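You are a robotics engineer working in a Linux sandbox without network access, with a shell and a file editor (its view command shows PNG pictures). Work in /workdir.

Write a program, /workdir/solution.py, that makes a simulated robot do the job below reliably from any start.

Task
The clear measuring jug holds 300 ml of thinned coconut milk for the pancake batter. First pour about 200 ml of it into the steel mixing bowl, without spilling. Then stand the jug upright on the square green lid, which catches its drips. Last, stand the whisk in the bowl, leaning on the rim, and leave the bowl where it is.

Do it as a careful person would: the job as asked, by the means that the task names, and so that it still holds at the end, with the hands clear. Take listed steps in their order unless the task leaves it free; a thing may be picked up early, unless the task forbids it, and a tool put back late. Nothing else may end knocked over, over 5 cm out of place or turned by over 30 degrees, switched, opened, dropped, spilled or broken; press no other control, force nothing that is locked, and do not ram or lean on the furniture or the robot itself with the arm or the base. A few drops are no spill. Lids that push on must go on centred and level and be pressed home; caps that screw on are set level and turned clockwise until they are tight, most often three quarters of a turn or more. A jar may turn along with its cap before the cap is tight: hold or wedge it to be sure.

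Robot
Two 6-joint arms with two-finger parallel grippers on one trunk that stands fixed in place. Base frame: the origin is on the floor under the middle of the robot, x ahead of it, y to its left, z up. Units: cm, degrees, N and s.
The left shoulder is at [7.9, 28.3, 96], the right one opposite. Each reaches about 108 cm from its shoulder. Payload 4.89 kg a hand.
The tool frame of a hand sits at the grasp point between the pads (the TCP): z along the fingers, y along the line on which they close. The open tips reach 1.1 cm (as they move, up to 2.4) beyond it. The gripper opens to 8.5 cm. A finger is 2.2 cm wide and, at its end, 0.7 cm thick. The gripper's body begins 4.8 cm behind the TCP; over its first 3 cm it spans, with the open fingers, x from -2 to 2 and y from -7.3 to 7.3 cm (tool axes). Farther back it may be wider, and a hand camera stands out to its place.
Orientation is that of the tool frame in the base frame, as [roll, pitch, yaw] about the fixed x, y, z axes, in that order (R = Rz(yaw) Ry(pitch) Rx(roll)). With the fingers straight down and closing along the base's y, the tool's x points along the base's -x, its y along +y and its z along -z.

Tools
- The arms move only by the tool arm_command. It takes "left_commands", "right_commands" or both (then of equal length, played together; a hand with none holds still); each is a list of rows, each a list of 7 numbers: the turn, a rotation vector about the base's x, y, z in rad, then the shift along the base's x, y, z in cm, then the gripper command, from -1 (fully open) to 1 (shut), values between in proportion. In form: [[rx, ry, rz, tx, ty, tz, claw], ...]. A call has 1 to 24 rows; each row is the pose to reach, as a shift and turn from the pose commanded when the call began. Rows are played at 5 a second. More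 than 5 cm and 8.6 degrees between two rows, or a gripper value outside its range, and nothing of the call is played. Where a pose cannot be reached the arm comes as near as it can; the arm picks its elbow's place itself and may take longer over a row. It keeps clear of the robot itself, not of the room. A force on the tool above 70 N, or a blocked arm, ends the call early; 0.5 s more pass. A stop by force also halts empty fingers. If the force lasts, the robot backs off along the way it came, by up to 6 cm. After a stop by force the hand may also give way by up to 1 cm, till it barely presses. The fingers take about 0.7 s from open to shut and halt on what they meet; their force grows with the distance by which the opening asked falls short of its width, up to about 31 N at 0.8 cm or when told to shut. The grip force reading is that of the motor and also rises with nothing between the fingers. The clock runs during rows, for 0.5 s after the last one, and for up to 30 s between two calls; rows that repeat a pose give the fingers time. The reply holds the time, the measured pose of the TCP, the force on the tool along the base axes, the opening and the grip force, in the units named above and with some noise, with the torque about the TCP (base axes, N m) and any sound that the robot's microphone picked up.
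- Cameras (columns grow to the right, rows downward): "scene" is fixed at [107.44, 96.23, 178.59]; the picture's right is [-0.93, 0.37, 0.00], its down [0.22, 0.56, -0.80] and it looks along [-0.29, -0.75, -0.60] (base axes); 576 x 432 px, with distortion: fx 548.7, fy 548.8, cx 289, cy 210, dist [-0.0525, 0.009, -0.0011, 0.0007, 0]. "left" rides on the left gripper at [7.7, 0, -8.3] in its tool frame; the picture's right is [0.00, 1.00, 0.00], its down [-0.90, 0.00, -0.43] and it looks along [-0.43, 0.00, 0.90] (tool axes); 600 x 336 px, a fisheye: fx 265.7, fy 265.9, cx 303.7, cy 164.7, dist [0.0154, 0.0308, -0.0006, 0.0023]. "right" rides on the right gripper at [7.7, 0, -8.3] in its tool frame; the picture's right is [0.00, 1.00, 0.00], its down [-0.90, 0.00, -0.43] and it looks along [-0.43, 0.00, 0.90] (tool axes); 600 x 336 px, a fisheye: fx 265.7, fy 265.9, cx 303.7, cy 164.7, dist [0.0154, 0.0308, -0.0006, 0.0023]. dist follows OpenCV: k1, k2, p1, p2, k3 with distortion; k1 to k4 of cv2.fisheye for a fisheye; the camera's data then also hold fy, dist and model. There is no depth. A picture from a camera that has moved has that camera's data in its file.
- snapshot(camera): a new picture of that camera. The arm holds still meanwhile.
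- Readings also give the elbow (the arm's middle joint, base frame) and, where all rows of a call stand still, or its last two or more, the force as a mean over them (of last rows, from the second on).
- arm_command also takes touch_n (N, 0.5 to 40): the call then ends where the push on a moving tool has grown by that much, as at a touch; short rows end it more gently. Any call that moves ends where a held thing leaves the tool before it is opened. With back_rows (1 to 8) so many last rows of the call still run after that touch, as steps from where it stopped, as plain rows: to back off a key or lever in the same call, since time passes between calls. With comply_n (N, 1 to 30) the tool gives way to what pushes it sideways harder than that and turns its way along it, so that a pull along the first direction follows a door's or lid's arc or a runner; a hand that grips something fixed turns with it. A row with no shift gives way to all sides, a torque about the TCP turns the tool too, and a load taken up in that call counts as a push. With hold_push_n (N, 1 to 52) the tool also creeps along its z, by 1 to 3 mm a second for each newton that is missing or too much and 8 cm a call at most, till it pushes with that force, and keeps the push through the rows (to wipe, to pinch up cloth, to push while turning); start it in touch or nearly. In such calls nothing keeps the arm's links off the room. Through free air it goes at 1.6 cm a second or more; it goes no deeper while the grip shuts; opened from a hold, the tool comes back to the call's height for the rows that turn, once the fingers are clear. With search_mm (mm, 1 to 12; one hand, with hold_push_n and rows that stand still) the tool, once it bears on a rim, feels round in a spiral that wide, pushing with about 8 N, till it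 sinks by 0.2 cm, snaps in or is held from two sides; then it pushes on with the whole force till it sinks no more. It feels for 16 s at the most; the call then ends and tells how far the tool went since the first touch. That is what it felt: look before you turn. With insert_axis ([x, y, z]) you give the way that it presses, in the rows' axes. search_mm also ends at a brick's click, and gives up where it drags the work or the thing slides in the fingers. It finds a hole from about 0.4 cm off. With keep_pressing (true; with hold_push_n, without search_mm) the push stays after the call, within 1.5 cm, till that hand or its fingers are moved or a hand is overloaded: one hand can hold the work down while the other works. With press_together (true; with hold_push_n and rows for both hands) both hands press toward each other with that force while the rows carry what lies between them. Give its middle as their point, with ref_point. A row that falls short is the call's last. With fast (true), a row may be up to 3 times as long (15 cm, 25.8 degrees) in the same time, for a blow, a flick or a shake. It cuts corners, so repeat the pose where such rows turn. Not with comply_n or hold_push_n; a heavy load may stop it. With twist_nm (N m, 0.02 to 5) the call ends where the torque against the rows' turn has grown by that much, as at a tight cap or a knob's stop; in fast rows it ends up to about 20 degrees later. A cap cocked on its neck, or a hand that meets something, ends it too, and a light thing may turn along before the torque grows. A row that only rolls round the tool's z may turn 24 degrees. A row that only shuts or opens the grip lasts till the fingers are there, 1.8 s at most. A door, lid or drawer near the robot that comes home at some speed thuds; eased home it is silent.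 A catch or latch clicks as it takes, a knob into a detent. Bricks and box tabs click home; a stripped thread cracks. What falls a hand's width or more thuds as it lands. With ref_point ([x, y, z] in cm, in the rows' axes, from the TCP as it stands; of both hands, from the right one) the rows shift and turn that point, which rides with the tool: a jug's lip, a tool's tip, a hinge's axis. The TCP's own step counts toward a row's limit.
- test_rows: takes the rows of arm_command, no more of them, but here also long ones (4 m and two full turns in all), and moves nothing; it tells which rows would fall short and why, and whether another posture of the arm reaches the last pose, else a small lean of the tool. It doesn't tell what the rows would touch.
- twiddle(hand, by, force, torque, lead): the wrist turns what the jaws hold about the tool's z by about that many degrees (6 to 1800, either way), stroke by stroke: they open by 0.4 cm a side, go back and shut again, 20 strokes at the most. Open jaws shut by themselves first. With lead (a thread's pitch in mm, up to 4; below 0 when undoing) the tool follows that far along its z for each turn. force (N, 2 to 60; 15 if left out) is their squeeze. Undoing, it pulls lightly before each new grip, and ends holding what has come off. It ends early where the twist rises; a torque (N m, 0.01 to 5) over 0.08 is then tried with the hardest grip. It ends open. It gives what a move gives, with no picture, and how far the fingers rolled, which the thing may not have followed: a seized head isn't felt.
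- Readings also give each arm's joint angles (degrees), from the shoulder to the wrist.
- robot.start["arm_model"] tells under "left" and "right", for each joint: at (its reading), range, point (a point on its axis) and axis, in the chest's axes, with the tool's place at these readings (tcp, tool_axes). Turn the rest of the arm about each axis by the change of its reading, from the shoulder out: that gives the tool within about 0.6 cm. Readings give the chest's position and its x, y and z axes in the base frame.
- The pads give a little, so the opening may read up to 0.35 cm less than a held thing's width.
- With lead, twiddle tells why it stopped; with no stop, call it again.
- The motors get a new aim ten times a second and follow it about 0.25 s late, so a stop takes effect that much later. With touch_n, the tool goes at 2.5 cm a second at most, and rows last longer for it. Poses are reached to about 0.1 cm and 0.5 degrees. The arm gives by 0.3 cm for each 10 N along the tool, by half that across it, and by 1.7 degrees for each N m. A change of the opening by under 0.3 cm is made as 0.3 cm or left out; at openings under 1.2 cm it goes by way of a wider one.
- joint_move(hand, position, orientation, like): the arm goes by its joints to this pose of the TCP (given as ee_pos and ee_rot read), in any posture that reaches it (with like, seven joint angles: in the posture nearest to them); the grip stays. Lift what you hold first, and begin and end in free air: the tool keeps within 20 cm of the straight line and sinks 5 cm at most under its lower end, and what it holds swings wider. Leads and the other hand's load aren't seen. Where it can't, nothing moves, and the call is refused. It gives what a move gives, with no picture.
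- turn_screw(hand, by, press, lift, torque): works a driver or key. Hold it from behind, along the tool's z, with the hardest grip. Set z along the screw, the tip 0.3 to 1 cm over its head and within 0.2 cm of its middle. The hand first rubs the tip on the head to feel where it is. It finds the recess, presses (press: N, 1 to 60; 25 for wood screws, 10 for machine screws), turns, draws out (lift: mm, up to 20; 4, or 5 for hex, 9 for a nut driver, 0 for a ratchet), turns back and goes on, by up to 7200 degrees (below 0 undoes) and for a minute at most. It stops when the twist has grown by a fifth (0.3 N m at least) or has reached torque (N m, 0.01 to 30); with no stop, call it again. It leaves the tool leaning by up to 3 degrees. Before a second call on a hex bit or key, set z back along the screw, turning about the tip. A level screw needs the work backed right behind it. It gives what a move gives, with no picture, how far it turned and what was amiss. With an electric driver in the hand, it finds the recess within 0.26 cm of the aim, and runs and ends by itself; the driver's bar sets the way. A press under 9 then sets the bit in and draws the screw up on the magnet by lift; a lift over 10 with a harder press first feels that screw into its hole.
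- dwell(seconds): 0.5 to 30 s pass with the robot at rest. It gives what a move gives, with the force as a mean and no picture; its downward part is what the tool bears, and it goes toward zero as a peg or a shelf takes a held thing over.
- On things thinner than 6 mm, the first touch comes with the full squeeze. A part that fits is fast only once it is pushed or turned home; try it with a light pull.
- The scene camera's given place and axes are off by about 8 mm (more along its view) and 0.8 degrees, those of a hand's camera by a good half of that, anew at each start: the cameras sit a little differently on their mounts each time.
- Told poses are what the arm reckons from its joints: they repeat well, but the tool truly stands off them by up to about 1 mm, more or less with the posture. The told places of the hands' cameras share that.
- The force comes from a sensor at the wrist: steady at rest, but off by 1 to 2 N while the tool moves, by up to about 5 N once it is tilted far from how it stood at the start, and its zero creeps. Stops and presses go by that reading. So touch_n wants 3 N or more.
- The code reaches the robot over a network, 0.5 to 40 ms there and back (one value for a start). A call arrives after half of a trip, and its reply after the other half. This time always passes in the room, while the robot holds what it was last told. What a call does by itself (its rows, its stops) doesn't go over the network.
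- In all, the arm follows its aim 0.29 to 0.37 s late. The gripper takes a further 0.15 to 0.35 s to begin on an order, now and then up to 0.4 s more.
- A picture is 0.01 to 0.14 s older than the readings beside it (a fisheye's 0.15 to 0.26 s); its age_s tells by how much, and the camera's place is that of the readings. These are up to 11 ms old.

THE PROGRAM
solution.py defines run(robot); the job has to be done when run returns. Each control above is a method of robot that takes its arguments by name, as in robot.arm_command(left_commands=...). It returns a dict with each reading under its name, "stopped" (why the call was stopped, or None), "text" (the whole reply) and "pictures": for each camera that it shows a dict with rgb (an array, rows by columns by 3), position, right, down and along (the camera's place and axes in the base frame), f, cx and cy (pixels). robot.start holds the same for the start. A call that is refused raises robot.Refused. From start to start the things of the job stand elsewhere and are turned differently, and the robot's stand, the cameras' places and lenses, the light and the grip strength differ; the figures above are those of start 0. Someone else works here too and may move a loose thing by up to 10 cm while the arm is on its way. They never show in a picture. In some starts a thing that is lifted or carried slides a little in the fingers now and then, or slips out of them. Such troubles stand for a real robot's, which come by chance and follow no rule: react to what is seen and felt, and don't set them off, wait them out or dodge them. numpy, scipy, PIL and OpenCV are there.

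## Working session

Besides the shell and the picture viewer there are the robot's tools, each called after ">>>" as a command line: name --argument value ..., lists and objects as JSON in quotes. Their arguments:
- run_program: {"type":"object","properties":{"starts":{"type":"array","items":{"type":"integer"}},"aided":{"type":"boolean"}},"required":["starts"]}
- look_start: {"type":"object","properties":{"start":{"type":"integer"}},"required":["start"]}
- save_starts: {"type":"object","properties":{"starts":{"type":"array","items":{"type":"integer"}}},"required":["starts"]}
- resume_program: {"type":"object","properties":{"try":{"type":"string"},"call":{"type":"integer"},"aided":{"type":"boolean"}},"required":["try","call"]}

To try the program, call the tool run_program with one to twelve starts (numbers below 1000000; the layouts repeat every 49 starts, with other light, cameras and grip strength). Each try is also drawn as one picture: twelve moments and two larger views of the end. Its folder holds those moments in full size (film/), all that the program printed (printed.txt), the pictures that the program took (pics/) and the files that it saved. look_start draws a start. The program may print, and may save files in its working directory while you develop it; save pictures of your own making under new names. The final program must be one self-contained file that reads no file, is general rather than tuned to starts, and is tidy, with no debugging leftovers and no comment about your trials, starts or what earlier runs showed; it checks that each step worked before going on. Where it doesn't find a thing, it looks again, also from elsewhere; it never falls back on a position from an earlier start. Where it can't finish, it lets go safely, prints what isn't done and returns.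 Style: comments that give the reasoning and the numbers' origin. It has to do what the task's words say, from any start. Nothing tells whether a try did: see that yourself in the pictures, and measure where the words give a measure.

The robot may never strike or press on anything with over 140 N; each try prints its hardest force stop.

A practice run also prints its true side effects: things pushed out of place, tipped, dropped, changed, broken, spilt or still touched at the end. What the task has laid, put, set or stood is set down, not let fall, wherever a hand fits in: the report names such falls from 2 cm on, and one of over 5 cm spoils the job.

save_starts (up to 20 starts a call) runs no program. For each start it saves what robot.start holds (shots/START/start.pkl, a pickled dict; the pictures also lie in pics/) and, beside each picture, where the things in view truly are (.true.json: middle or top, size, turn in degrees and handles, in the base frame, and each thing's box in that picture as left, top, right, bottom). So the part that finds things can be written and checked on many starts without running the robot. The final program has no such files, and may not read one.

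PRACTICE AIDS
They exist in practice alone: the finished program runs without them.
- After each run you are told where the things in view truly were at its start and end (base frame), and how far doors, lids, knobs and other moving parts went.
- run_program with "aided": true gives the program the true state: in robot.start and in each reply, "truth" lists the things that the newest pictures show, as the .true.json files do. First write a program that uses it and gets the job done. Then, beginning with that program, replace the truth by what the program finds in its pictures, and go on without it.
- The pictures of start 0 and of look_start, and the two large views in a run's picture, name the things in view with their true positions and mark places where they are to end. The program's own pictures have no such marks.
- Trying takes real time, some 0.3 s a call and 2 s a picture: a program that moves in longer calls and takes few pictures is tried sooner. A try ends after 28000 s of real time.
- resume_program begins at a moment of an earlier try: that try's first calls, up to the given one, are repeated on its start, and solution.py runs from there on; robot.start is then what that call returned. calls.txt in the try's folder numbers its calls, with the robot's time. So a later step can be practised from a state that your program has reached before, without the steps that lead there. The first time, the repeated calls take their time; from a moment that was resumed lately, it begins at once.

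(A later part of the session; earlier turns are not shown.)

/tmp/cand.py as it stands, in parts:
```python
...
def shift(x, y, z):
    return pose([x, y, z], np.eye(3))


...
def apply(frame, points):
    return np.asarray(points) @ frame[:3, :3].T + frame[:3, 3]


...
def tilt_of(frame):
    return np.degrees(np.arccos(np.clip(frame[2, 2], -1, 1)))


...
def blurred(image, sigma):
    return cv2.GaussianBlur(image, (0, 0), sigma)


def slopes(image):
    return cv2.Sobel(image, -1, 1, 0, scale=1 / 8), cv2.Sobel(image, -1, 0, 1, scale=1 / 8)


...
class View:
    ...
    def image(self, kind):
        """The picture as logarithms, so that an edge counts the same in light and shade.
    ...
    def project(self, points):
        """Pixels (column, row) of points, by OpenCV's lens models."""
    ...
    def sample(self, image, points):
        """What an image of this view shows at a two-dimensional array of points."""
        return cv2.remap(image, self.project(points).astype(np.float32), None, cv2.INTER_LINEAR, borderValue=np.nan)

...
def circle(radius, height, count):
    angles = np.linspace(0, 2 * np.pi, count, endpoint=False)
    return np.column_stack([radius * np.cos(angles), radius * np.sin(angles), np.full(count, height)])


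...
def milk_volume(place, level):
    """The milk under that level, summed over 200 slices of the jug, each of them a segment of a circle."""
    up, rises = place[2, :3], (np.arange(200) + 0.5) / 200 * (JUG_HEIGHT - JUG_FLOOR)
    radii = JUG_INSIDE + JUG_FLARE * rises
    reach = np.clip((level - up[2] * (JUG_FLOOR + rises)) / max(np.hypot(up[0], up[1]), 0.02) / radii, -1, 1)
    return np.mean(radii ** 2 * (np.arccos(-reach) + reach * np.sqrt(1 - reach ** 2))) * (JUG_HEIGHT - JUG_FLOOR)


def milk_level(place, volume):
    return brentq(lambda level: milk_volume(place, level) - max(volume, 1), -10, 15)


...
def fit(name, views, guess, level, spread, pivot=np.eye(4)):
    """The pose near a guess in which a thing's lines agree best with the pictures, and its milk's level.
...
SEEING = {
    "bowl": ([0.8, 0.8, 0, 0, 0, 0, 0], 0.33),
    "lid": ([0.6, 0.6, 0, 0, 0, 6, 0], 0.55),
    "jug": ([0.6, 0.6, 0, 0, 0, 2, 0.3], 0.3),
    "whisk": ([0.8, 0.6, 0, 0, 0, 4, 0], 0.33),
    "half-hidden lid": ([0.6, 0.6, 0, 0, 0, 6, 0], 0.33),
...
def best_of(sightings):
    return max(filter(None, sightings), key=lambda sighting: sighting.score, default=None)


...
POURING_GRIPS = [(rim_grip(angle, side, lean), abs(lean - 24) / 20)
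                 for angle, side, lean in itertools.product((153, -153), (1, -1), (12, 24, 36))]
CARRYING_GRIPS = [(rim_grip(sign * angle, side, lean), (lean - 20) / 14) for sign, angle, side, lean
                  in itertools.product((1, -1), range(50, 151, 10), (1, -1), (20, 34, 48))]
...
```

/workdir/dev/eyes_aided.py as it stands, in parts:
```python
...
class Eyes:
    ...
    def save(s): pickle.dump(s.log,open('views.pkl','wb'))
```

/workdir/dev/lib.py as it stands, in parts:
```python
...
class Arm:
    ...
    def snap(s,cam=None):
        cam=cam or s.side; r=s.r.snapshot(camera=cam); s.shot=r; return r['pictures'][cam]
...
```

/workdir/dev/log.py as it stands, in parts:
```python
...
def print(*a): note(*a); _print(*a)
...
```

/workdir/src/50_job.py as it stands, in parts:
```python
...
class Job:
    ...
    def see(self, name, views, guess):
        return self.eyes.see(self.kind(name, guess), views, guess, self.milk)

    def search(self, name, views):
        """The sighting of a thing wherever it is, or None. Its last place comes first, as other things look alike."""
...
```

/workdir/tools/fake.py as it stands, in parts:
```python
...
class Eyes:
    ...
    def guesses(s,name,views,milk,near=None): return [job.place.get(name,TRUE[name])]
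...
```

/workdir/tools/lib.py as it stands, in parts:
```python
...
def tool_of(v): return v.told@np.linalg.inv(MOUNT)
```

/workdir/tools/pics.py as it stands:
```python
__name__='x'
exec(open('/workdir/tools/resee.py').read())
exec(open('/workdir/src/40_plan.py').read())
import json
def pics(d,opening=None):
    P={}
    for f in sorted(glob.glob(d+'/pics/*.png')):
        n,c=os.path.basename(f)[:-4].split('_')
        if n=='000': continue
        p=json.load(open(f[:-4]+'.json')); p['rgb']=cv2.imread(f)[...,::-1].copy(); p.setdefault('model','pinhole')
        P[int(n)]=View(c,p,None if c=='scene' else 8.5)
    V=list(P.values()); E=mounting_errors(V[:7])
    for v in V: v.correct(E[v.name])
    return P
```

```bash
cd /workdir; cat > tools/slides.py <<'E'
"""how the jug sat in the fingers at every look, from a clean run's pictures"""
exec(open('/workdir/tools/pics.py').read())
import re,gc
GR=[g for g,_ in POURING_GRIPS]+[g for g,_ in CARRYING_GRIPS]
for d in sys.argv[1:]:
    P=None; gc.collect(); P=pics(d); N=sorted(P); C=[l.split() for l in open(d+'/calls.txt')]; t=[float(c[1]) for c in C]; s=''.join(c[3][0] for c in C); snap=np.cumsum([x=='s' for x in s])-1
    E=Eyes(None); o=''; grip=None; milk=300
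    for m in re.finditer('dds(?!s)',s):
        i=m.end()-1; v=P[N[snap[i]]]; v.opening=.5; tool=tool_of(v)
        first=s[m.start()-3:m.start()]=='aaa' and 3.4<t[m.start()-3]-t[m.start()-4]<4.9 and tool[2,3]<97
        if first:
            # the grip as planned: the jug stands upright 4 cm under it
            c=[g for g in GR if tilt_of(tool@np.linalg.inv(g))<2]
            c=[(fit('jug',[v],G,milk_level(G,milk),SEEING['held jug'][0],np.linalg.inv(G)@tool),g) for g in c[:1] for G in [tool@np.linalg.inv(g)@shift(0,0,-z) for z in (0,1.5)]]
            if not c: o+=' ??'; continue
            f,g0=max(c,key=lambda x:x[0].score); o+=f' | {t[i]:.0f}s lean {np.degrees(np.arcsin(g0[2,0])):.0f}:'
            grip=np.linalg.inv(f.place)@tool
            D=np.linalg.inv(tool)@f.place@g0; r=Rotation.from_matrix(D[:3,:3]).as_rotvec(degrees=True)
            o+=f' {f.score:.2f} slid {grip[2,3]-g0[2,3]:.1f} rx {r[0]:.0f} ry {r[1]:.0f} {milk_volume(f.place,f.level):.0f}ml'
        v.slopes.cache_clear()
    print(d[5:],o,flush=True)
E
export OMP_NUM_THREADS=1 OPENBLAS_NUM_THREADS=1; python3 tools/slides.py runs/034_start97530 runs/032_start129389 runs/034_start129389 runs/033_start756097 runs/034_start855731 runs/034_start400235
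```

```text
034_start97530  | 73s lean 36: 0.42 slid 0.1 rx -1 ry 1 300ml | 145s lean 24: 0.56 slid 1.0 rx 2 ry -1 290ml
032_start129389  | 76s lean 36: 0.66 slid 3.0 rx 4 ry -0 287ml | 164s lean 36: 0.75 slid -0.3 rx 2 ry 2 300ml | 241s lean 36: 0.79 slid -0.0 rx 1 ry 2 289ml
034_start129389  | 74s lean 36: 0.72 slid 1.9 rx 6 ry 5 308ml | 186s lean 24: 0.79 slid -0.1 rx 0 ry 5 296ml
033_start756097  | 85s lean 20: 0.43 slid -0.2 rx -0 ry 2 311ml | 97s lean 20: 0.36 slid 0.8 rx 1 ry 2 302ml | 137s lean 36: 0.61 slid 2.6 rx -7 ry 1 308ml | 225s lean 36: 0.60 slid 0.2 rx 0 ry 1 297ml
034_start855731  | 73s lean 24: 0.43 slid 0.1 rx 1 ry 1 304ml
034_start400235  | 74s lean 24: 0.51 slid 0.5 rx -1 ry 4 303ml
```

>>> run_program --starts '[245084,604940,38108,735035,217617,918651,274176,551545,665926,246517,318906,730398]'

```text
start 245084: the program ran to its end; ended at 264 s after 168 calls; force stops 0; side effects: none; picture: runs/035_start245084/film.png
truly, at the start (base frame, cm): measuring jug middle [97.7, 4.5, 86.3], turned -13.0 degrees; steel mixing bowl middle [100.8, 30.4, 85.7], turned 112.0 degrees; green tub lid middle [71.6, -12.1, 80.5], turned -152.0 degrees; whisk middle [72.4, 21.3, 82.7], turned -99.0 degrees; mixing bowl top [100.8, 30.4, 80.4], turned 112.0 degrees
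truly, at the end (base frame, cm): measuring jug middle [72.0, -12.7, 87.0], turned -73.0 degrees; steel mixing bowl middle [100.8, 30.4, 85.7], turned 112.0 degrees; green tub lid middle [71.6, -12.1, 80.5], turned -152.0 degrees; whisk middle [95.8, 33.3, 90.0], turned -29.0 degrees; mixing bowl top [100.8, 30.4, 80.4], turned 112.0 degrees
truly, parts that move: kitchen scale tare button slides from 0 (shut) to 2 (open) mm: -0 at the start, -0 to -0 on the way, -0 at the end
Done, with 198 ml poured.

start 604940: the program ran to its end; ended at 323 s after 205 calls; force stops 0; side effects: none; picture: runs/035_start604940/film.png
truly, at the start (base frame, cm): measuring jug middle [97.7, 4.5, 86.3], turned -13.0 degrees; steel mixing bowl middle [100.8, 30.4, 85.7], turned 112.0 degrees; green tub lid middle [71.6, -12.1, 80.5], turned -152.0 degrees; whisk middle [72.4, 21.3, 82.7], turned -99.0 degrees; mixing bowl top [100.8, 30.4, 80.4], turned 112.0 degrees
truly, at the end (base frame, cm): measuring jug middle [71.9, -12.7, 87.0], turned -73.0 degrees; steel mixing bowl middle [100.8, 30.4, 85.7], turned 112.0 degrees; green tub lid middle [71.6, -12.1, 80.5], turned -152.0 degrees; whisk middle [96.0, 33.1, 90.1], turned -29.0 degrees; mixing bowl top [100.8, 30.4, 80.4], turned 112.0 degrees
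truly, parts that move: kitchen scale tare button slides from 0 (shut) to 2 (open) mm: -0 at the start, -0 to -0 on the way, -0 at the end
Trouble: the left arm stopped: stopped in row 4 (left hand): the held thing left the tool; the commanded pose is now the measured one.
Done, with 202 ml poured.

start 38108: the program ran to its end; ended at 366 s after 223 calls; force stops 0; side effects: none; picture: runs/035_start38108/film.png
truly, at the start (base frame, cm): measuring jug middle [97.7, 4.5, 86.3], turned -13.0 degrees; steel mixing bowl middle [100.8, 30.4, 85.7], turned 112.0 degrees; green tub lid middle [71.6, -12.1, 80.5], turned -152.0 degrees; whisk middle [72.4, 21.3, 82.7], turned -99.0 degrees; mixing bowl top [100.8, 30.4, 80.4], turned 112.0 degrees
truly, at the end (base frame, cm): measuring jug middle [71.9, -12.8, 87.0], turned -72.0 degrees; steel mixing bowl middle [100.8, 30.4, 85.7], turned 112.0 degrees; green tub lid middle [71.6, -12.1, 80.5], turned -152.0 degrees; whisk middle [95.7, 33.2, 90.0], turned -30.0 degrees; mixing bowl top [100.8, 30.4, 80.4], turned 112.0 degrees
truly, parts that move: kitchen scale tare button slides from 0 (shut) to 2 (open) mm: -0 at the start, -0 to -0 on the way, -0 at the end
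Done, with 200 ml poured.

start 735035: the program ran to its end; ended at 269 s after 168 calls; force stops 0; side effects: none; picture: runs/035_start735035/film.png
truly, at the start (base frame, cm): measuring jug middle [97.7, 4.5, 86.3], turned -13.0 degrees; steel mixing bowl middle [100.8, 30.4, 85.7], turned 112.0 degrees; green tub lid middle [71.6, -12.1, 80.5], turned -152.0 degrees; whisk middle [72.4, 21.3, 82.7], turned -99.0 degrees
truly, at the end (base frame, cm): measuring jug middle [71.9, -12.8, 87.0], turned -74.0 degrees; steel mixing bowl middle [100.8, 30.4, 85.7], turned 112.0 degrees; green tub lid middle [71.6, -12.1, 80.5], turned -152.0 degrees; whisk middle [95.9, 33.2, 90.1], turned -29.0 degrees; mixing bowl top [100.8, 30.4, 80.4], turned 112.0 degrees
truly, parts that move: kitchen scale tare button slides from 0 (shut) to 2 (open) mm: -0 at the start, -0 to -0 on the way, -0 at the end
Done, with 201 ml poured.

start 217617: the program ran to its end; ended at 227 s after 142 calls; force stops 0; side effects: none; picture: runs/035_start217617/film.png
truly, at the start (base frame, cm): measuring jug middle [86.3, -13.8, 86.3], turned 100.0 degrees; steel mixing bowl middle [95.7, 42.4, 85.7], turned -157.0 degrees; green tub lid middle [63.9, -37.7, 80.5], turned 83.0 degrees; whisk middle [65.3, -6.7, 82.7], turned -57.0 degrees; mixing bowl top [95.7, 42.4, 80.4], turned -157.0 degrees
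truly, at the end (base frame, cm): measuring jug middle [64.6, -37.5, 87.0], turned -1.0 degrees; steel mixing bowl middle [95.2, 42.4, 85.7], turned -157.0 degrees; green tub lid middle [63.9, -37.6, 80.5], turned 83.0 degrees; whisk middle [100.7, 42.3, 90.2], turned -179.0 degrees; mixing bowl top [95.2, 42.4, 80.4], turned -157.0 degrees
truly, parts that move: kitchen scale tare button slides from 0 (shut) to 2 (open) mm: -0 at the start, -0 to -0 on the way, -0 at the end
Done, with 198 ml poured.

start 918651: the program ran to its end; ended at 247 s after 152 calls; force stops 0; side effects: none; picture: runs/035_start918651/film.png
truly, at the start (base frame, cm): measuring jug middle [76.7, -0.8, 86.3], turned -138.0 degrees; steel mixing bowl middle [87.7, 35.4, 85.7], turned -66.0 degrees; green tub lid middle [52.5, -36.6, 80.5], turned 164.0 degrees; whisk middle [53.6, 19.4, 82.7], turned 118.0 degrees
truly, at the end (base frame, cm): measuring jug middle [51.5, -36.5, 87.0], turned 179.0 degrees; steel mixing bowl middle [87.7, 35.4, 85.7], turned -66.0 degrees; green tub lid middle [52.5, -36.6, 80.5], turned 164.0 degrees; whisk middle [91.6, 31.2, 90.1], turned 133.0 degrees; mixing bowl top [87.7, 35.4, 80.4], turned -66.0 degrees
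Done, with 192 ml poured.

start 274176: the program ran to its end; ended at 292 s after 176 calls; force stops 0; side effects: none; picture: runs/035_start274176/film.png
truly, at the start (base frame, cm): measuring jug middle [84.1, -20.5, 86.3], turned 59.0 degrees; steel mixing bowl middle [97.0, 20.7, 85.7], turned -152.0 degrees; green tub lid middle [64.0, -40.5, 80.5], turned -142.0 degrees; whisk middle [56.7, 4.7, 82.7], turned -104.0 degrees; mixing bowl top [97.0, 20.7, 80.4], turned -152.0 degrees
truly, at the end (base frame, cm): measuring jug middle [64.6, -39.7, 87.0], turned 44.0 degrees; steel mixing bowl middle [97.0, 20.7, 85.7], turned -152.0 degrees; green tub lid middle [64.1, -40.3, 80.5], turned -143.0 degrees; whisk middle [92.2, 23.7, 90.1], turned -32.0 degrees; mixing bowl top [97.0, 20.7, 80.4], turned -152.0 degrees
truly, parts that move: kitchen scale tare button slides from 0 (shut) to 2 (open) mm: -0 at the start, -0 to -0 on the way, -0 at the end
Done, with 198 ml poured.

start 551545: the program ran to its end; ended at 270 s after 167 calls; force stops 0; side effects: none; picture: runs/035_start551545/film.png
truly, at the start (base frame, cm): measuring jug middle [89.8, -4.1, 86.3], turned -168.0 degrees; steel mixing bowl middle [98.8, 23.8, 85.7], turned 177.0 degrees; green tub lid middle [70.4, -29.1, 80.5], turned 134.0 degrees; whisk middle [58.8, 8.1, 82.7], turned 67.0 degrees; mixing bowl top [98.8, 23.8, 80.4], turned 177.0 degrees
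truly, at the end (base frame, cm): measuring jug middle [70.5, -29.9, 87.0], turned -88.0 degrees; steel mixing bowl middle [98.8, 23.8, 85.7], turned 177.0 degrees; green tub lid middle [70.5, -29.2, 80.5], turned 134.0 degrees; whisk middle [93.1, 24.0, 90.1], turned -3.0 degrees; mixing bowl top [98.8, 23.8, 80.4], turned 177.0 degrees
truly, parts that move: kitchen scale tare button slides from 0 (shut) to 2 (open) mm: -0 at the start, -0 to -0 on the way, -0 at the end
Done, with 200 ml poured.

start 665926: the program ran to its end; ended at 244 s after 164 calls; force stops 0; side effects: none; picture: runs/035_start665926/film.png
truly, at the start (base frame, cm): measuring jug middle [83.9, -2.3, 86.3], turned -100.0 degrees; steel mixing bowl middle [88.6, 35.3, 85.7], turned -47.0 degrees; green tub lid middle [57.4, -39.3, 80.5], turned -94.0 degrees; whisk middle [60.1, 1.1, 82.7], turned -24.0 degrees; mixing bowl top [88.6, 35.3, 80.4], turned -47.0 degrees
truly, at the end (base frame, cm): measuring jug middle [56.8, -39.6, 87.0], turned -164.0 degrees; steel mixing bowl middle [88.6, 35.3, 85.7], turned -47.0 degrees; green tub lid middle [57.4, -39.3, 80.5], turned -94.0 degrees; whisk middle [88.4, 29.5, 90.0], turned 90.0 degrees; mixing bowl top [88.6, 35.3, 80.4], turned -47.0 degrees
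truly, parts that move: kitchen scale tare button slides from 0 (shut) to 2 (open) mm: -0 at the start, -0 to -0 on the way, -0 at the end
Done, with 200 ml poured.

start 246517: the program ran to its end; ended at 210 s after 136 calls; force stops 0; side effects: none; picture: runs/035_start246517/film.png
truly, at the start (base frame, cm): measuring jug middle [85.7, -11.3, 86.3], turned -106.0 degrees; steel mixing bowl middle [90.9, 32.3, 85.7], turned 138.0 degrees; green tub lid middle [63.9, -43.8, 80.5], turned -134.0 degrees; whisk middle [66.1, 14.5, 82.7], turned -77.0 degrees; mixing bowl top [90.9, 32.3, 80.4], turned 138.0 degrees
truly, at the end (base frame, cm): measuring jug middle [63.3, -44.0, 86.9], turned -163.0 degrees; steel mixing bowl middle [90.9, 32.3, 85.7], turned 138.0 degrees; green tub lid middle [63.9, -43.8, 80.5], turned -134.0 degrees; whisk middle [93.9, 37.1, 90.1], turned -123.0 degrees; mixing bowl top [90.9, 32.3, 80.4], turned 138.0 degrees
truly, parts that move: kitchen scale tare button slides from 0 (shut) to 2 (open) mm: -0 at the start, -0 to -0 on the way, -0 at the end
Done, with 203 ml poured.

start 318906: the program ran to its end; ended at 421 s after 254 calls; force stops 0; side effects: none; picture: runs/035_start318906/film.png
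truly, at the start (base frame, cm): measuring jug middle [91.2, -18.5, 86.3], turned 53.0 degrees; steel mixing bowl middle [84.9, 38.2, 85.7], turned 129.0 degrees; green tub lid middle [63.9, -25.3, 80.5], turned 151.0 degrees; whisk middle [80.1, 12.2, 82.7], turned 22.0 degrees; mixing bowl top [84.9, 38.2, 80.4], turned 129.0 degrees
truly, at the end (base frame, cm): measuring jug middle [63.5, -25.4, 87.0], turned 180.0 degrees; steel mixing bowl middle [84.9, 38.2, 85.7], turned 129.0 degrees; green tub lid middle [64.0, -25.4, 80.5], turned 151.0 degrees; whisk middle [81.4, 33.4, 89.9], turned 55.0 degrees; mixing bowl top [84.9, 38.2, 80.4], turned 129.0 degrees
truly, parts that move: kitchen scale tare button slides from 0 (shut) to 2 (open) mm: -0 at the start, -0 to -0 on the way, -0 at the end
Trouble: the left arm stopped: stopped in row 5 (left hand): the held thing left the tool; the commanded pose is now the measured one.
Trouble: the left arm stopped: stopped in row 5 (left hand): the held thing left the tool; the commanded pose is now the measured one.
Done, with 203 ml poured.

start 730398: the program ran to its end; ended at 207 s after 137 calls; force stops 0; side effects: none; picture: runs/035_start730398/film.png
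truly, at the start (base frame, cm): measuring jug middle [87.1, 2.6, 86.3], turned -160.0 degrees; steel mixing bowl middle [86.2, 37.3, 85.7], turned -119.0 degrees; green tub lid middle [58.2, -23.2, 80.5], turned -14.0 degrees; whisk middle [58.2, 17.9, 82.7], turned 68.0 degrees; mixing bowl top [86.2, 37.3, 80.4], turned -119.0 degrees
truly, at the end (base frame, cm): measuring jug middle [57.7, -23.4, 87.0], turned -163.0 degrees; steel mixing bowl middle [86.2, 37.3, 85.7], turned -119.0 degrees; green tub lid middle [58.2, -23.2, 80.5], turned -14.0 degrees; whisk middle [87.6, 31.6, 90.0], turned 104.0 degrees; mixing bowl top [86.2, 37.3, 80.4], turned -119.0 degrees
Done, with 208 ml poured.
```

```bash
cd /workdir; for s in 604940 318906; do awk '{printf "%s:%s:%s ", $1,$2,substr($4,1,1)}' runs/035_start$s/calls.txt | cut -c1-4000 | grep -o '[0-9.:]*s [0-9.:]*s [0-9.:]*s [0-9.:a ]*a [0-9.:]*d [0-9.:]*a [0-9.:]*[ad] [0-9.:]*[ads]' | tail -8; echo; done; python3 - <<'E'
import cv2,numpy as np,glob
T=[]
for d in sorted(glob.glob('runs/034_*'))+sorted(glob.glob('runs/035_*')):
    im=cv2.imread(sorted(glob.glob(d+'/film/*.png'))[-1]); h,w=im.shape[:2]; im=cv2.resize(im[:,int(w*.08):int(w*.92)],(360,270),interpolation=cv2.INTER_AREA); cv2.putText(im,d[14:],(5,18),0,.6,(0,0,255),2); T.append(im)
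cv2.imwrite('v/q7.png',np.vstack([np.hstack(T[i:i+6]) for i in range(0,24,6)]))
E
```

```text
82:134.5:s 83:134.5:s 84:134.5:s 85:136.2:a 86:140.8:a 87:145.3:d 88:147.2:a 89:148.2:d 90:149.2:d
93:151.5:s 94:151.5:s 95:151.5:s 96:153.7:a 97:157.1:a 98:161.6:d 99:163.7:a 100:164.7:d 101:165.7:d
104:168.0:s 105:168.1:s 106:168.1:s 107:170.3:a 108:173.0:a 109:177.5:d 110:179.5:a 111:180.5:d 112:181.6:d
140:219.4:s 141:219.4:s 142:219.4:s 143:221.5:a 144:225.8:a 145:227.6:a 146:228.9:a 147:229.9:d 148:233.8:a 149:236.2:a 150:238.2:a
177:284.1:s 178:284.1:s 179:284.1:s 180:286.3:a 181:290.5:a 182:292.4:a 183:293.8:a 184:294.8:d 185:296.4:a 186:300.0:a 187:301.0:d
188:301.1:s 189:301.1:s 190:301.1:s 191:302.8:a 192:304.4:a 193:305.5:d 194:306.7:a 195:308.3:a 196:310.0:a

89:153.4:s 90:153.5:s 91:153.5:s 92:155.3:a 93:160.0:a 94:164.5:d 95:166.5:a 96:167.5:d 97:168.6:d
100:171.0:s 101:171.0:s 102:171.1:s 103:173.2:a 104:176.7:a 105:181.2:d 106:183.3:a 107:184.3:d 108:185.3:d
111:187.6:s 112:187.7:s 113:187.7:s 114:190.1:a 115:193.1:a 116:197.7:d 117:199.9:a 118:200.9:d 119:202.0:d
146:238.4:s 147:238.4:s 148:238.5:s 149:240.8:a 150:245.1:a 151:246.9:a 152:248.4:a 153:249.4:d 154:250.9:a 155:252.0:d 156:255.7:a
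187:311.1:s 188:311.2:s 189:311.2:s 190:313.3:a 191:317.4:a 192:319.3:a 193:320.8:a 194:321.8:d 195:323.6:a 196:324.6:d 197:328.3:a
228:386.4:s 229:386.5:s 230:386.5:s 231:388.7:a 232:393.0:a 233:394.9:a 234:396.3:a 235:397.3:d 236:399.0:a 237:401.9:a 238:402.9:d
239:402.9:s 240:402.9:s 241:403.0:s 242:404.6:a 243:406.3:a 244:407.4:d 245:408.6:a 246:410.4:a 247:412.3:a
```

View /workdir/runs/035_start318906/film.png

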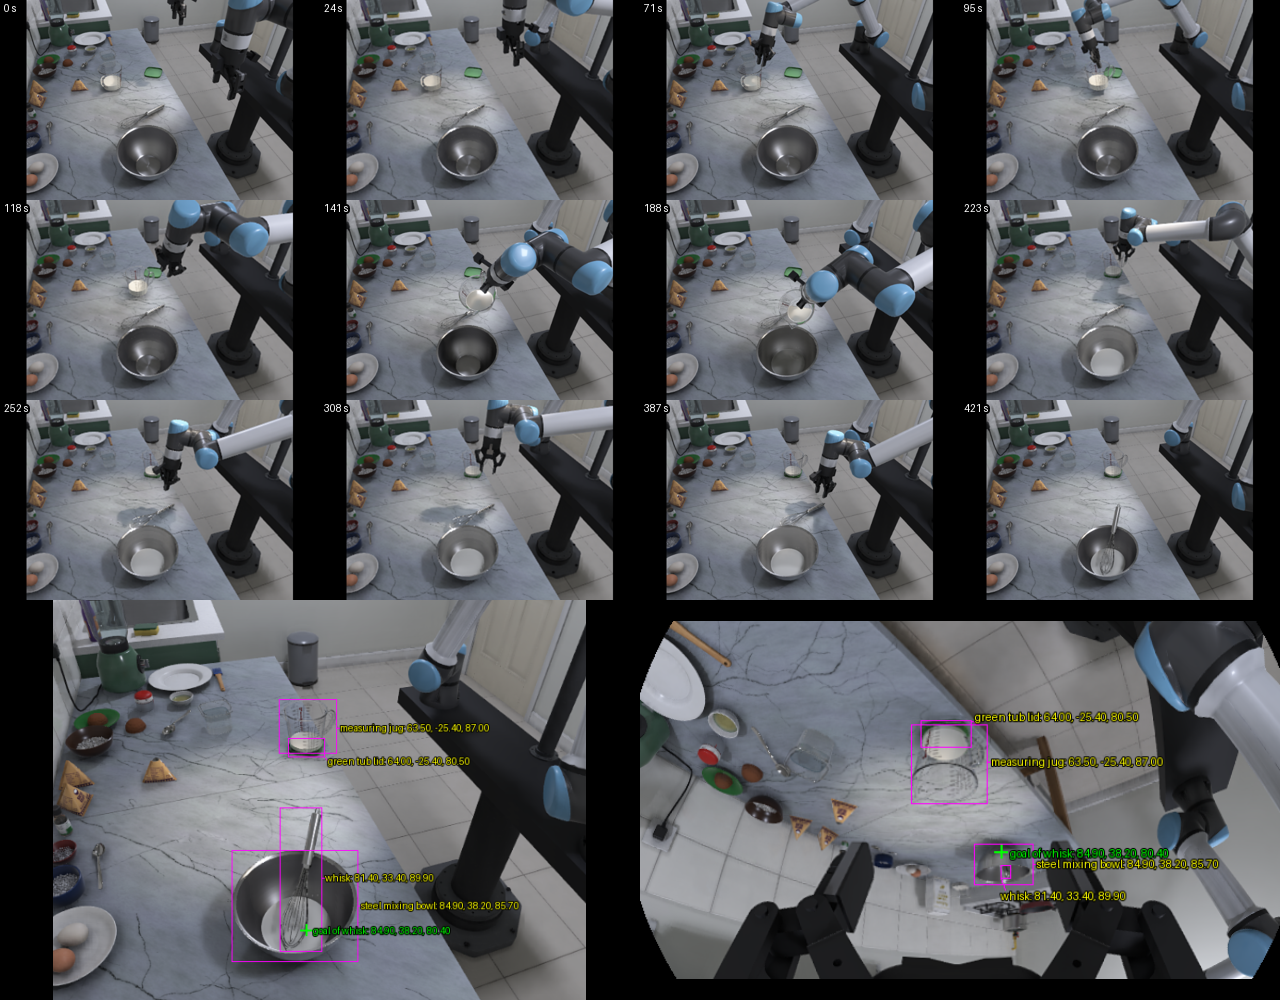

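View /workdir/v/q7.png

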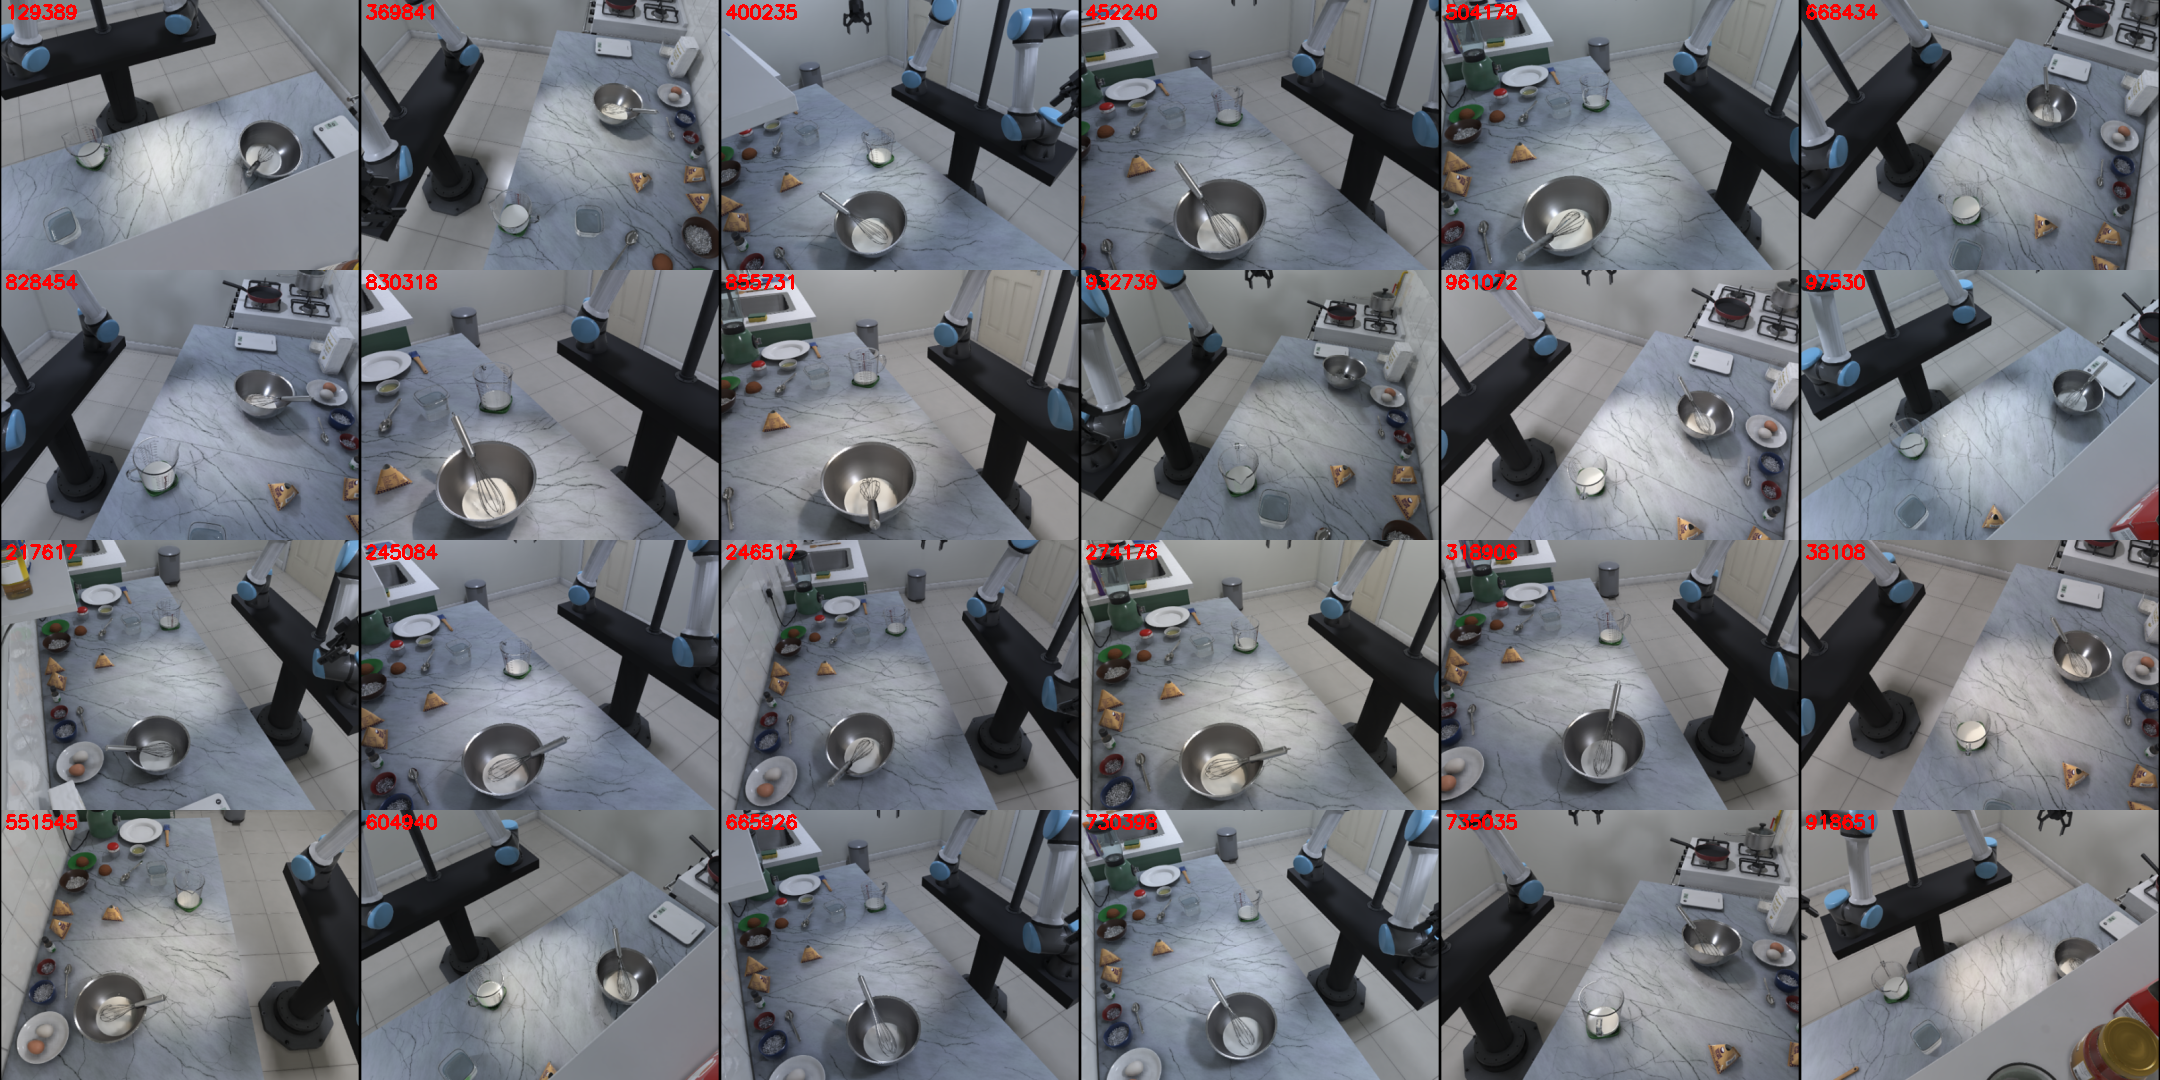

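>>> run_program --starts '[205217,665680,926502,675122,638458,462459,949023,811301,811302,811303,811304,811305]'

```text
start 205217: the program ran to its end; ended at 361 s after 217 calls; force stops 0; side effects: none; picture: runs/036_start205217/film.png
truly, at the start (base frame, cm): measuring jug middle [94.1, -5.6, 86.3], turned 90.0 degrees; steel mixing bowl middle [87.5, 19.5, 85.7], turned -82.0 degrees; green tub lid middle [76.4, -33.2, 80.5], turned 88.0 degrees; whisk middle [68.2, -10.2, 82.7], turned 33.0 degrees; mixing bowl top [87.5, 19.5, 80.4], turned -82.0 degrees; square tub middle [89.5, -44.5, 84.1], turned -82.0 degrees
truly, at the end (base frame, cm): measuring jug middle [76.5, -32.6, 87.0], turned 59.0 degrees; steel mixing bowl middle [87.5, 19.5, 85.7], turned -82.0 degrees; green tub lid middle [76.3, -33.2, 80.5], turned 89.0 degrees; whisk middle [87.4, 13.8, 90.2], turned 90.0 degrees; mixing bowl top [87.5, 19.5, 80.4], turned -82.0 degrees
truly, parts that move: kitchen scale tare button slides from 0 (shut) to 2 (open) mm: -0 at the start, -0 to -0 on the way, -0 at the end
Trouble: the jug is sliding out of the fingers.
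Done, with 201 ml poured.

start 665680: the program ran to its end; ended at 246 s after 164 calls; force stops 0; side effects: none; picture: runs/036_start665680/film.png
truly, at the start (base frame, cm): measuring jug middle [96.1, 6.9, 86.3], turned -3.0 degrees; steel mixing bowl middle [89.3, 38.1, 85.7], turned -139.0 degrees; green tub lid middle [62.4, -24.6, 80.5], turned -89.0 degrees; whisk middle [66.8, -2.0, 82.7], turned 10.0 degrees; mixing bowl top [89.3, 38.1, 80.4], turned -139.0 degrees
truly, at the end (base frame, cm): measuring jug middle [62.4, -25.6, 87.0], turned -87.0 degrees; steel mixing bowl middle [89.2, 38.3, 85.7], turned -139.0 degrees; green tub lid middle [62.4, -24.6, 80.5], turned -89.0 degrees; whisk middle [90.5, 32.8, 90.1], turned 104.0 degrees; mixing bowl top [89.2, 38.3, 80.4], turned -139.0 degrees
Done, with 199 ml poured.

start 926502: the program ran to its end; ended at 212 s after 138 calls; force stops 0; side effects: none; picture: runs/036_start926502/film.png
truly, at the start (base frame, cm): measuring jug middle [79.8, -16.0, 86.3], turned -85.0 degrees; steel mixing bowl middle [77.6, 27.6, 85.7], turned 114.0 degrees; green tub lid middle [62.7, -25.7, 80.5], turned 80.0 degrees; whisk middle [55.8, 6.8, 82.7], turned 87.0 degrees; mixing bowl top [77.6, 27.6, 80.4], turned 114.0 degrees
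truly, at the end (base frame, cm): measuring jug middle [62.9, -26.2, 87.0], turned -88.0 degrees; steel mixing bowl middle [77.6, 27.6, 85.7], turned 113.0 degrees; green tub lid middle [62.7, -25.7, 80.5], turned 80.0 degrees; whisk middle [80.3, 22.7, 90.2], turned 117.0 degrees; mixing bowl top [77.6, 27.6, 80.4], turned 113.0 degrees
Done, with 202 ml poured.

start 675122: the program ran to its end; ended at 261 s after 167 calls; force stops 0; side effects: none; picture: runs/036_start675122/film.png
truly, at the start (base frame, cm): measuring jug middle [87.0, -11.2, 86.3], turned 40.0 degrees; steel mixing bowl middle [93.0, 20.5, 85.7], turned 114.0 degrees; green tub lid middle [55.8, -13.3, 80.5], turned -90.0 degrees; whisk middle [57.8, 12.6, 82.7], turned -87.0 degrees; mixing bowl top [93.0, 20.5, 80.4], turned 114.0 degrees
truly, at the end (base frame, cm): measuring jug middle [56.5, -13.5, 87.0], turned -2.0 degrees; steel mixing bowl middle [93.0, 20.5, 85.7], turned 114.0 degrees; green tub lid middle [55.8, -13.4, 80.5], turned -90.0 degrees; whisk middle [98.7, 20.1, 90.1], turned 179.0 degrees; mixing bowl top [93.0, 20.5, 80.4], turned 114.0 degrees
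Done, with 202 ml poured.

start 638458: the program ran to its end; ended at 184 s after 124 calls; force stops 0; side effects: none; picture: runs/036_start638458/film.png
truly, at the start (base frame, cm): measuring jug middle [77.0, -3.9, 86.3], turned -169.0 degrees; steel mixing bowl middle [93.2, 42.7, 85.7], turned -156.0 degrees; green tub lid middle [57.8, -10.7, 80.5], turned 2.0 degrees; whisk middle [65.2, 14.1, 82.7], turned -172.0 degrees; mixing bowl top [93.2, 42.7, 80.4], turned -156.0 degrees
truly, at the end (base frame, cm): measuring jug middle [57.4, -11.1, 87.0], turned -149.0 degrees; steel mixing bowl middle [92.4, 42.2, 85.7], turned -156.0 degrees; green tub lid middle [57.8, -10.7, 80.5], turned 2.0 degrees; whisk middle [97.8, 44.5, 90.1], turned -153.0 degrees; mixing bowl top [92.4, 42.2, 80.4], turned -156.0 degrees
truly, parts that move: kitchen scale tare button slides from 0 (shut) to 2 (open) mm: -0 at the start, -0 to -0 on the way, -0 at the end
Done, with 207 ml poured.

start 462459: the program ran to its end; ended at 273 s after 171 calls; force stops 0; side effects: none; picture: runs/036_start462459/film.png
truly, at the start (base frame, cm): measuring jug middle [81.5, -15.2, 86.3], turned -85.0 degrees; steel mixing bowl middle [81.6, 21.3, 85.7], turned -80.0 degrees; green tub lid middle [65.2, -47.9, 80.5], turned -89.0 degrees; whisk middle [55.7, 0.2, 82.7], turned 53.0 degrees; mixing bowl top [81.6, 21.3, 80.4], turned -80.0 degrees
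truly, at the end (base frame, cm): measuring jug middle [65.9, -47.7, 87.0], turned 28.0 degrees; steel mixing bowl middle [81.6, 21.3, 85.7], turned -80.0 degrees; green tub lid middle [65.2, -47.9, 80.5], turned -89.0 degrees; whisk middle [81.5, 15.7, 90.2], turned 89.0 degrees; mixing bowl top [81.6, 21.3, 80.4], turned -80.0 degrees
truly, parts that move: kitchen scale tare button slides from 0 (shut) to 2 (open) mm: -0 at the start, -0 to -0 on the way, -0 at the end; kitchen timer dial turns from 0 (shut) to 355 (open) degrees: 0 at the start, 0 to 0 on the way, 0 at the end
Done, with 207 ml poured.

start 949023: the program ran to its end; ended at 277 s after 173 calls; force stops 0; side effects: none; picture: runs/036_start949023/film.png
truly, at the start (base frame, cm): measuring jug middle [88.0, 1.9, 86.3], turned 6.0 degrees; steel mixing bowl middle [89.7, 25.0, 85.7], turned -82.0 degrees; green tub lid middle [74.7, -17.4, 80.5], turned -87.0 degrees; whisk middle [65.8, 4.1, 82.7], turned -66.0 degrees; mixing bowl top [89.7, 25.0, 80.4], turned -82.0 degrees
truly, at the end (base frame, cm): measuring jug middle [75.3, -17.2, 87.0], turned 13.0 degrees; steel mixing bowl middle [89.5, 24.5, 85.7], turned -83.0 degrees; green tub lid middle [74.7, -17.4, 80.5], turned -87.0 degrees; whisk middle [92.5, 29.3, 90.1], turned -123.0 degrees; mixing bowl top [89.5, 24.5, 80.4], turned -83.0 degrees
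truly, parts that move: kitchen scale tare button slides from 0 (shut) to 2 (open) mm: -0 at the start, -0 to -0 on the way, -0 at the end
Trouble: the left arm stopped: stopped in row 4 (left hand): the held thing left the tool; the commanded pose is now the measured one.
Done, with 202 ml poured.

start 811301: the program ran to its end; ended at 346 s after 209 calls; force stops 0; side effects: none; picture: runs/036_start811301/film.png
truly, at the start (base frame, cm): measuring jug middle [86.3, -13.8, 86.3], turned 100.0 degrees; steel mixing bowl middle [95.7, 42.4, 85.7], turned -157.0 degrees; green tub lid middle [63.9, -37.7, 80.5], turned 83.0 degrees; whisk middle [65.3, -6.7, 82.7], turned -57.0 degrees; mixing bowl top [95.7, 42.4, 80.4], turned -157.0 degrees
truly, at the end (base frame, cm): measuring jug middle [64.8, -37.8, 87.0], turned -2.0 degrees; steel mixing bowl middle [95.7, 42.4, 85.7], turned -157.0 degrees; green tub lid middle [64.1, -37.7, 80.5], turned 83.0 degrees; whisk middle [101.6, 43.9, 89.1], turned -164.0 degrees; mixing bowl top [95.7, 42.4, 80.4], turned -157.0 degrees
truly, parts that move: kitchen scale tare button slides from 0 (shut) to 2 (open) mm: -0 at the start, -0 to -0 on the way, -0 at the end
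Trouble: the left arm stopped: stopped in row 4 (left hand): the held thing left the tool; the commanded pose is now the measured one.
Trouble: the left arm stopped: stopped in row 9 (left hand): the held thing left the tool; the commanded pose is now the measured one.
Done, with 193 ml poured.

start 811302: the program ran to its end; ended at 289 s after 181 calls; force stops 0; side effects: none; picture: runs/036_start811302/film.png
truly, at the start (base frame, cm): measuring jug middle [83.8, 3.1, 86.3], turned -87.0 degrees; steel mixing bowl middle [89.2, 36.9, 85.7], turned -123.0 degrees; green tub lid middle [56.1, -25.0, 80.5], turned -91.0 degrees; whisk middle [54.1, 16.1, 82.7], turned 108.0 degrees; mixing bowl top [89.2, 36.9, 80.4], turned -123.0 degrees
truly, at the end (base frame, cm): measuring jug middle [55.8, -25.3, 87.0], turned -134.0 degrees; steel mixing bowl middle [89.2, 36.9, 85.7], turned -123.0 degrees; green tub lid middle [56.1, -24.9, 80.5], turned -91.0 degrees; whisk middle [93.4, 32.9, 90.0], turned 134.0 degrees; mixing bowl top [89.2, 36.9, 80.4], turned -123.0 degrees
Trouble: the left arm stopped: stopped in row 4 (left hand): the held thing left the tool; the commanded pose is now the measured one.
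Done, with 196 ml poured.

start 811303: the program ran to its end; ended at 212 s after 138 calls; force stops 0; side effects: none; picture: runs/036_start811303/film.png
truly, at the start (base frame, cm): measuring jug middle [79.8, -16.0, 86.3], turned -85.0 degrees; steel mixing bowl middle [77.6, 27.6, 85.7], turned 114.0 degrees; green tub lid middle [62.7, -25.7, 80.5], turned 80.0 degrees; whisk middle [55.8, 6.8, 82.7], turned 87.0 degrees; mixing bowl top [77.6, 27.6, 80.4], turned 114.0 degrees
truly, at the end (base frame, cm): measuring jug middle [62.9, -26.3, 87.0], turned -88.0 degrees; steel mixing bowl middle [77.6, 27.6, 85.7], turned 114.0 degrees; green tub lid middle [62.8, -25.7, 80.5], turned 80.0 degrees; whisk middle [80.3, 22.7, 90.2], turned 118.0 degrees; mixing bowl top [77.6, 27.6, 80.4], turned 114.0 degrees
Done, with 211 ml poured.

start 811304: the program ran to its end; ended at 329 s after 210 calls; force stops 0; side effects: none; picture: runs/036_start811304/film.png
truly, at the start (base frame, cm): measuring jug middle [85.9, -21.2, 86.3], turned -108.0 degrees; steel mixing bowl middle [94.6, 14.3, 85.7], turned -176.0 degrees; green tub lid middle [65.5, -26.7, 80.5], turned 46.0 degrees; whisk middle [67.0, 8.7, 82.7], turned 76.0 degrees; mixing bowl top [94.6, 14.3, 80.4], turned -176.0 degrees
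truly, at the end (base frame, cm): measuring jug middle [65.4, -27.2, 86.9], turned -133.0 degrees; steel mixing bowl middle [94.6, 14.3, 85.7], turned -176.0 degrees; green tub lid middle [65.6, -26.6, 80.5], turned 46.0 degrees; whisk middle [99.7, 11.3, 90.0], turned 148.0 degrees; mixing bowl top [94.6, 14.3, 80.4], turned -176.0 degrees
truly, parts that move: kitchen scale tare button slides from 0 (shut) to 2 (open) mm: -0 at the start, -0 to -0 on the way, -0 at the end; kitchen timer dial turns from 0 (shut) to 355 (open) degrees: 0 at the start, 0 to 0 on the way, 0 at the end
Trouble: the left arm stopped: stopped in row 5 (left hand): the held thing left the tool; the commanded pose is now the measured one.
Done, with 202 ml poured.

start 811305: the program ran to its end; ended at 518 s after 300 calls; force stops 0; side effects: none; picture: runs/036_start811305/film.png
truly, at the start (base frame, cm): measuring jug middle [88.4, -9.4, 86.3], turned 78.0 degrees; steel mixing bowl middle [84.2, 41.0, 85.7], turned 65.0 degrees; green tub lid middle [70.1, -41.3, 80.5], turned -118.0 degrees; whisk middle [59.3, 12.3, 82.7], turned -98.0 degrees; mixing bowl top [84.2, 41.0, 80.4], turned 65.0 degrees
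truly, at the end (base frame, cm): measuring jug middle [69.5, -41.0, 87.0], turned 162.0 degrees; steel mixing bowl middle [84.2, 41.0, 85.7], turned 65.0 degrees; green tub lid middle [70.1, -41.3, 80.5], turned -118.0 degrees; whisk middle [84.7, 46.9, 90.0], turned -91.0 degrees; mixing bowl top [84.2, 41.0, 80.4], turned 65.0 degrees
truly, parts that move: kitchen scale tare button slides from 0 (shut) to 2 (open) mm: -0 at the start, -0 to -0 on the way, -0 at the end
Trouble: the left arm stopped: stopped in row 5 (left hand): the held thing left the tool; the commanded pose is now the measured one.
Done, with 202 ml poured.
```

```bash
cd /workdir; cat > tools/pool.py <<'E'
"""radius of the milk's pool in the bowl, from the last hand picture taken over the bowl with the whisk still in the hand"""
exec(open('/workdir/tools/pics.py').read())
import re,gc
ims=[];R=[]
for d in sys.argv[1:]:
    P=None; gc.collect(); P=pics(d); V=list(P.values()); E=Eyes(None)
    told=int(re.search(r'with (\d+) ml',open(d+'/printed.txt').read()).group(1))
    bowl=best_of(E.see('bowl',V[:7],g,300) for g in E.guesses('bowl',V[:7],300)[:3]).place
    best=None
    for v in [v for v in V[-12:] if v.name!='scene']:
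        off=v.camera[:3,3]-bowl[:3,3]
        if np.hypot(*off[:2])>off[2]*.9: continue
        v.opening=2.5
        b=E.see('bowl',[v],bowl,300)
        if not b: continue
        sc=[]
        rs=np.arange(4.5,7.5,.02)
        for dx in np.arange(-.6,.61,.1):
          for dy in np.arange(-.6,.61,.1):
            c=b.place@shift(dx,dy,0); ring=circle(1,0,120)
            pts=apply(c,ring[None]*rs[:,None,None]+[0,0,2.6])
            im=v.sample(v.image('grey') if not hasattr(v,'g') else v.g,pts) if hasattr(v,'g') else v.sample(v.__dict__.setdefault('g',blurred(v.image('grey'),.6)),pts)
            g=np.nan_to_num(-np.gradient(im,axis=0)); s=np.tanh(g/.02).sum(1); k=s.argmax(); sc.append((s[k],rs[k],dx,dy))
        m=max(sc)
        if best is None or m[0]>best[0][0]: best=(m,v,b.place)
    if best is None: print(d,'no view'); continue
    (s,r,dx,dy),v,pl=best; print(d[5:],told,f'r {r:.2f} score {s:.0f} {dx:.1f} {dy:.1f}',flush=True); R.append((told,r))
    im=cv2.resize(v.picture['rgb'],None,fx=2,fy=2,interpolation=cv2.INTER_CUBIC)
    for p in v.project(apply(pl@shift(dx,dy,0),circle(r,2.6,40))): cv2.circle(im,tuple(np.round((p+.5)*2-.5).astype(int)),1,(255,0,0),-1)
    c=v.project(apply(pl,[0,0,2.6]))*2; im=np.ascontiguousarray(cv2.getRectSubPix(im,(330,330),tuple(c.astype(float)))[...,::-1]); cv2.putText(im,f'{d[14:]} {told} {r:.2f}',(4,16),0,.55,(0,255,255),2); ims.append(im)
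while len(ims)%6: ims.append(0*ims[0])
cv2.imwrite('v/pool.png',np.vstack([np.hstack(ims[i:i+6]) for i in range(0,len(ims),6)])); np.save('/tmp/pool.npy',R)
E
export OMP_NUM_THREADS=1 OPENBLAS_NUM_THREADS=1; timeout 570 python3 tools/pool.py runs/035_*
```

```text
035_start217617 198 r 4.50 score 0 0.6 0.6
035_start245084 198 r 6.86 score 43 -0.2 -0.0
035_start246517 203 r 6.98 score 3 -0.0 0.6
035_start274176 198 r 6.84 score 35 -0.0 -0.0
035_start318906 203 r 6.82 score 62 -0.1 -0.2
035_start38108 200 r 6.74 score 46 -0.6 -0.0
035_start551545 200 r 6.80 score 27 0.2 -0.0
035_start604940 202 r 5.58 score 46 -0.2 -0.6
035_start665926 200 r 6.86 score 11 0.3 -0.0
035_start730398 208 r 7.10 score 2 0.4 -0.6
035_start735035 201 r 6.88 score 45 -0.1 -0.0
035_start918651 192 r 6.70 score 56 0.1 -0.0
```

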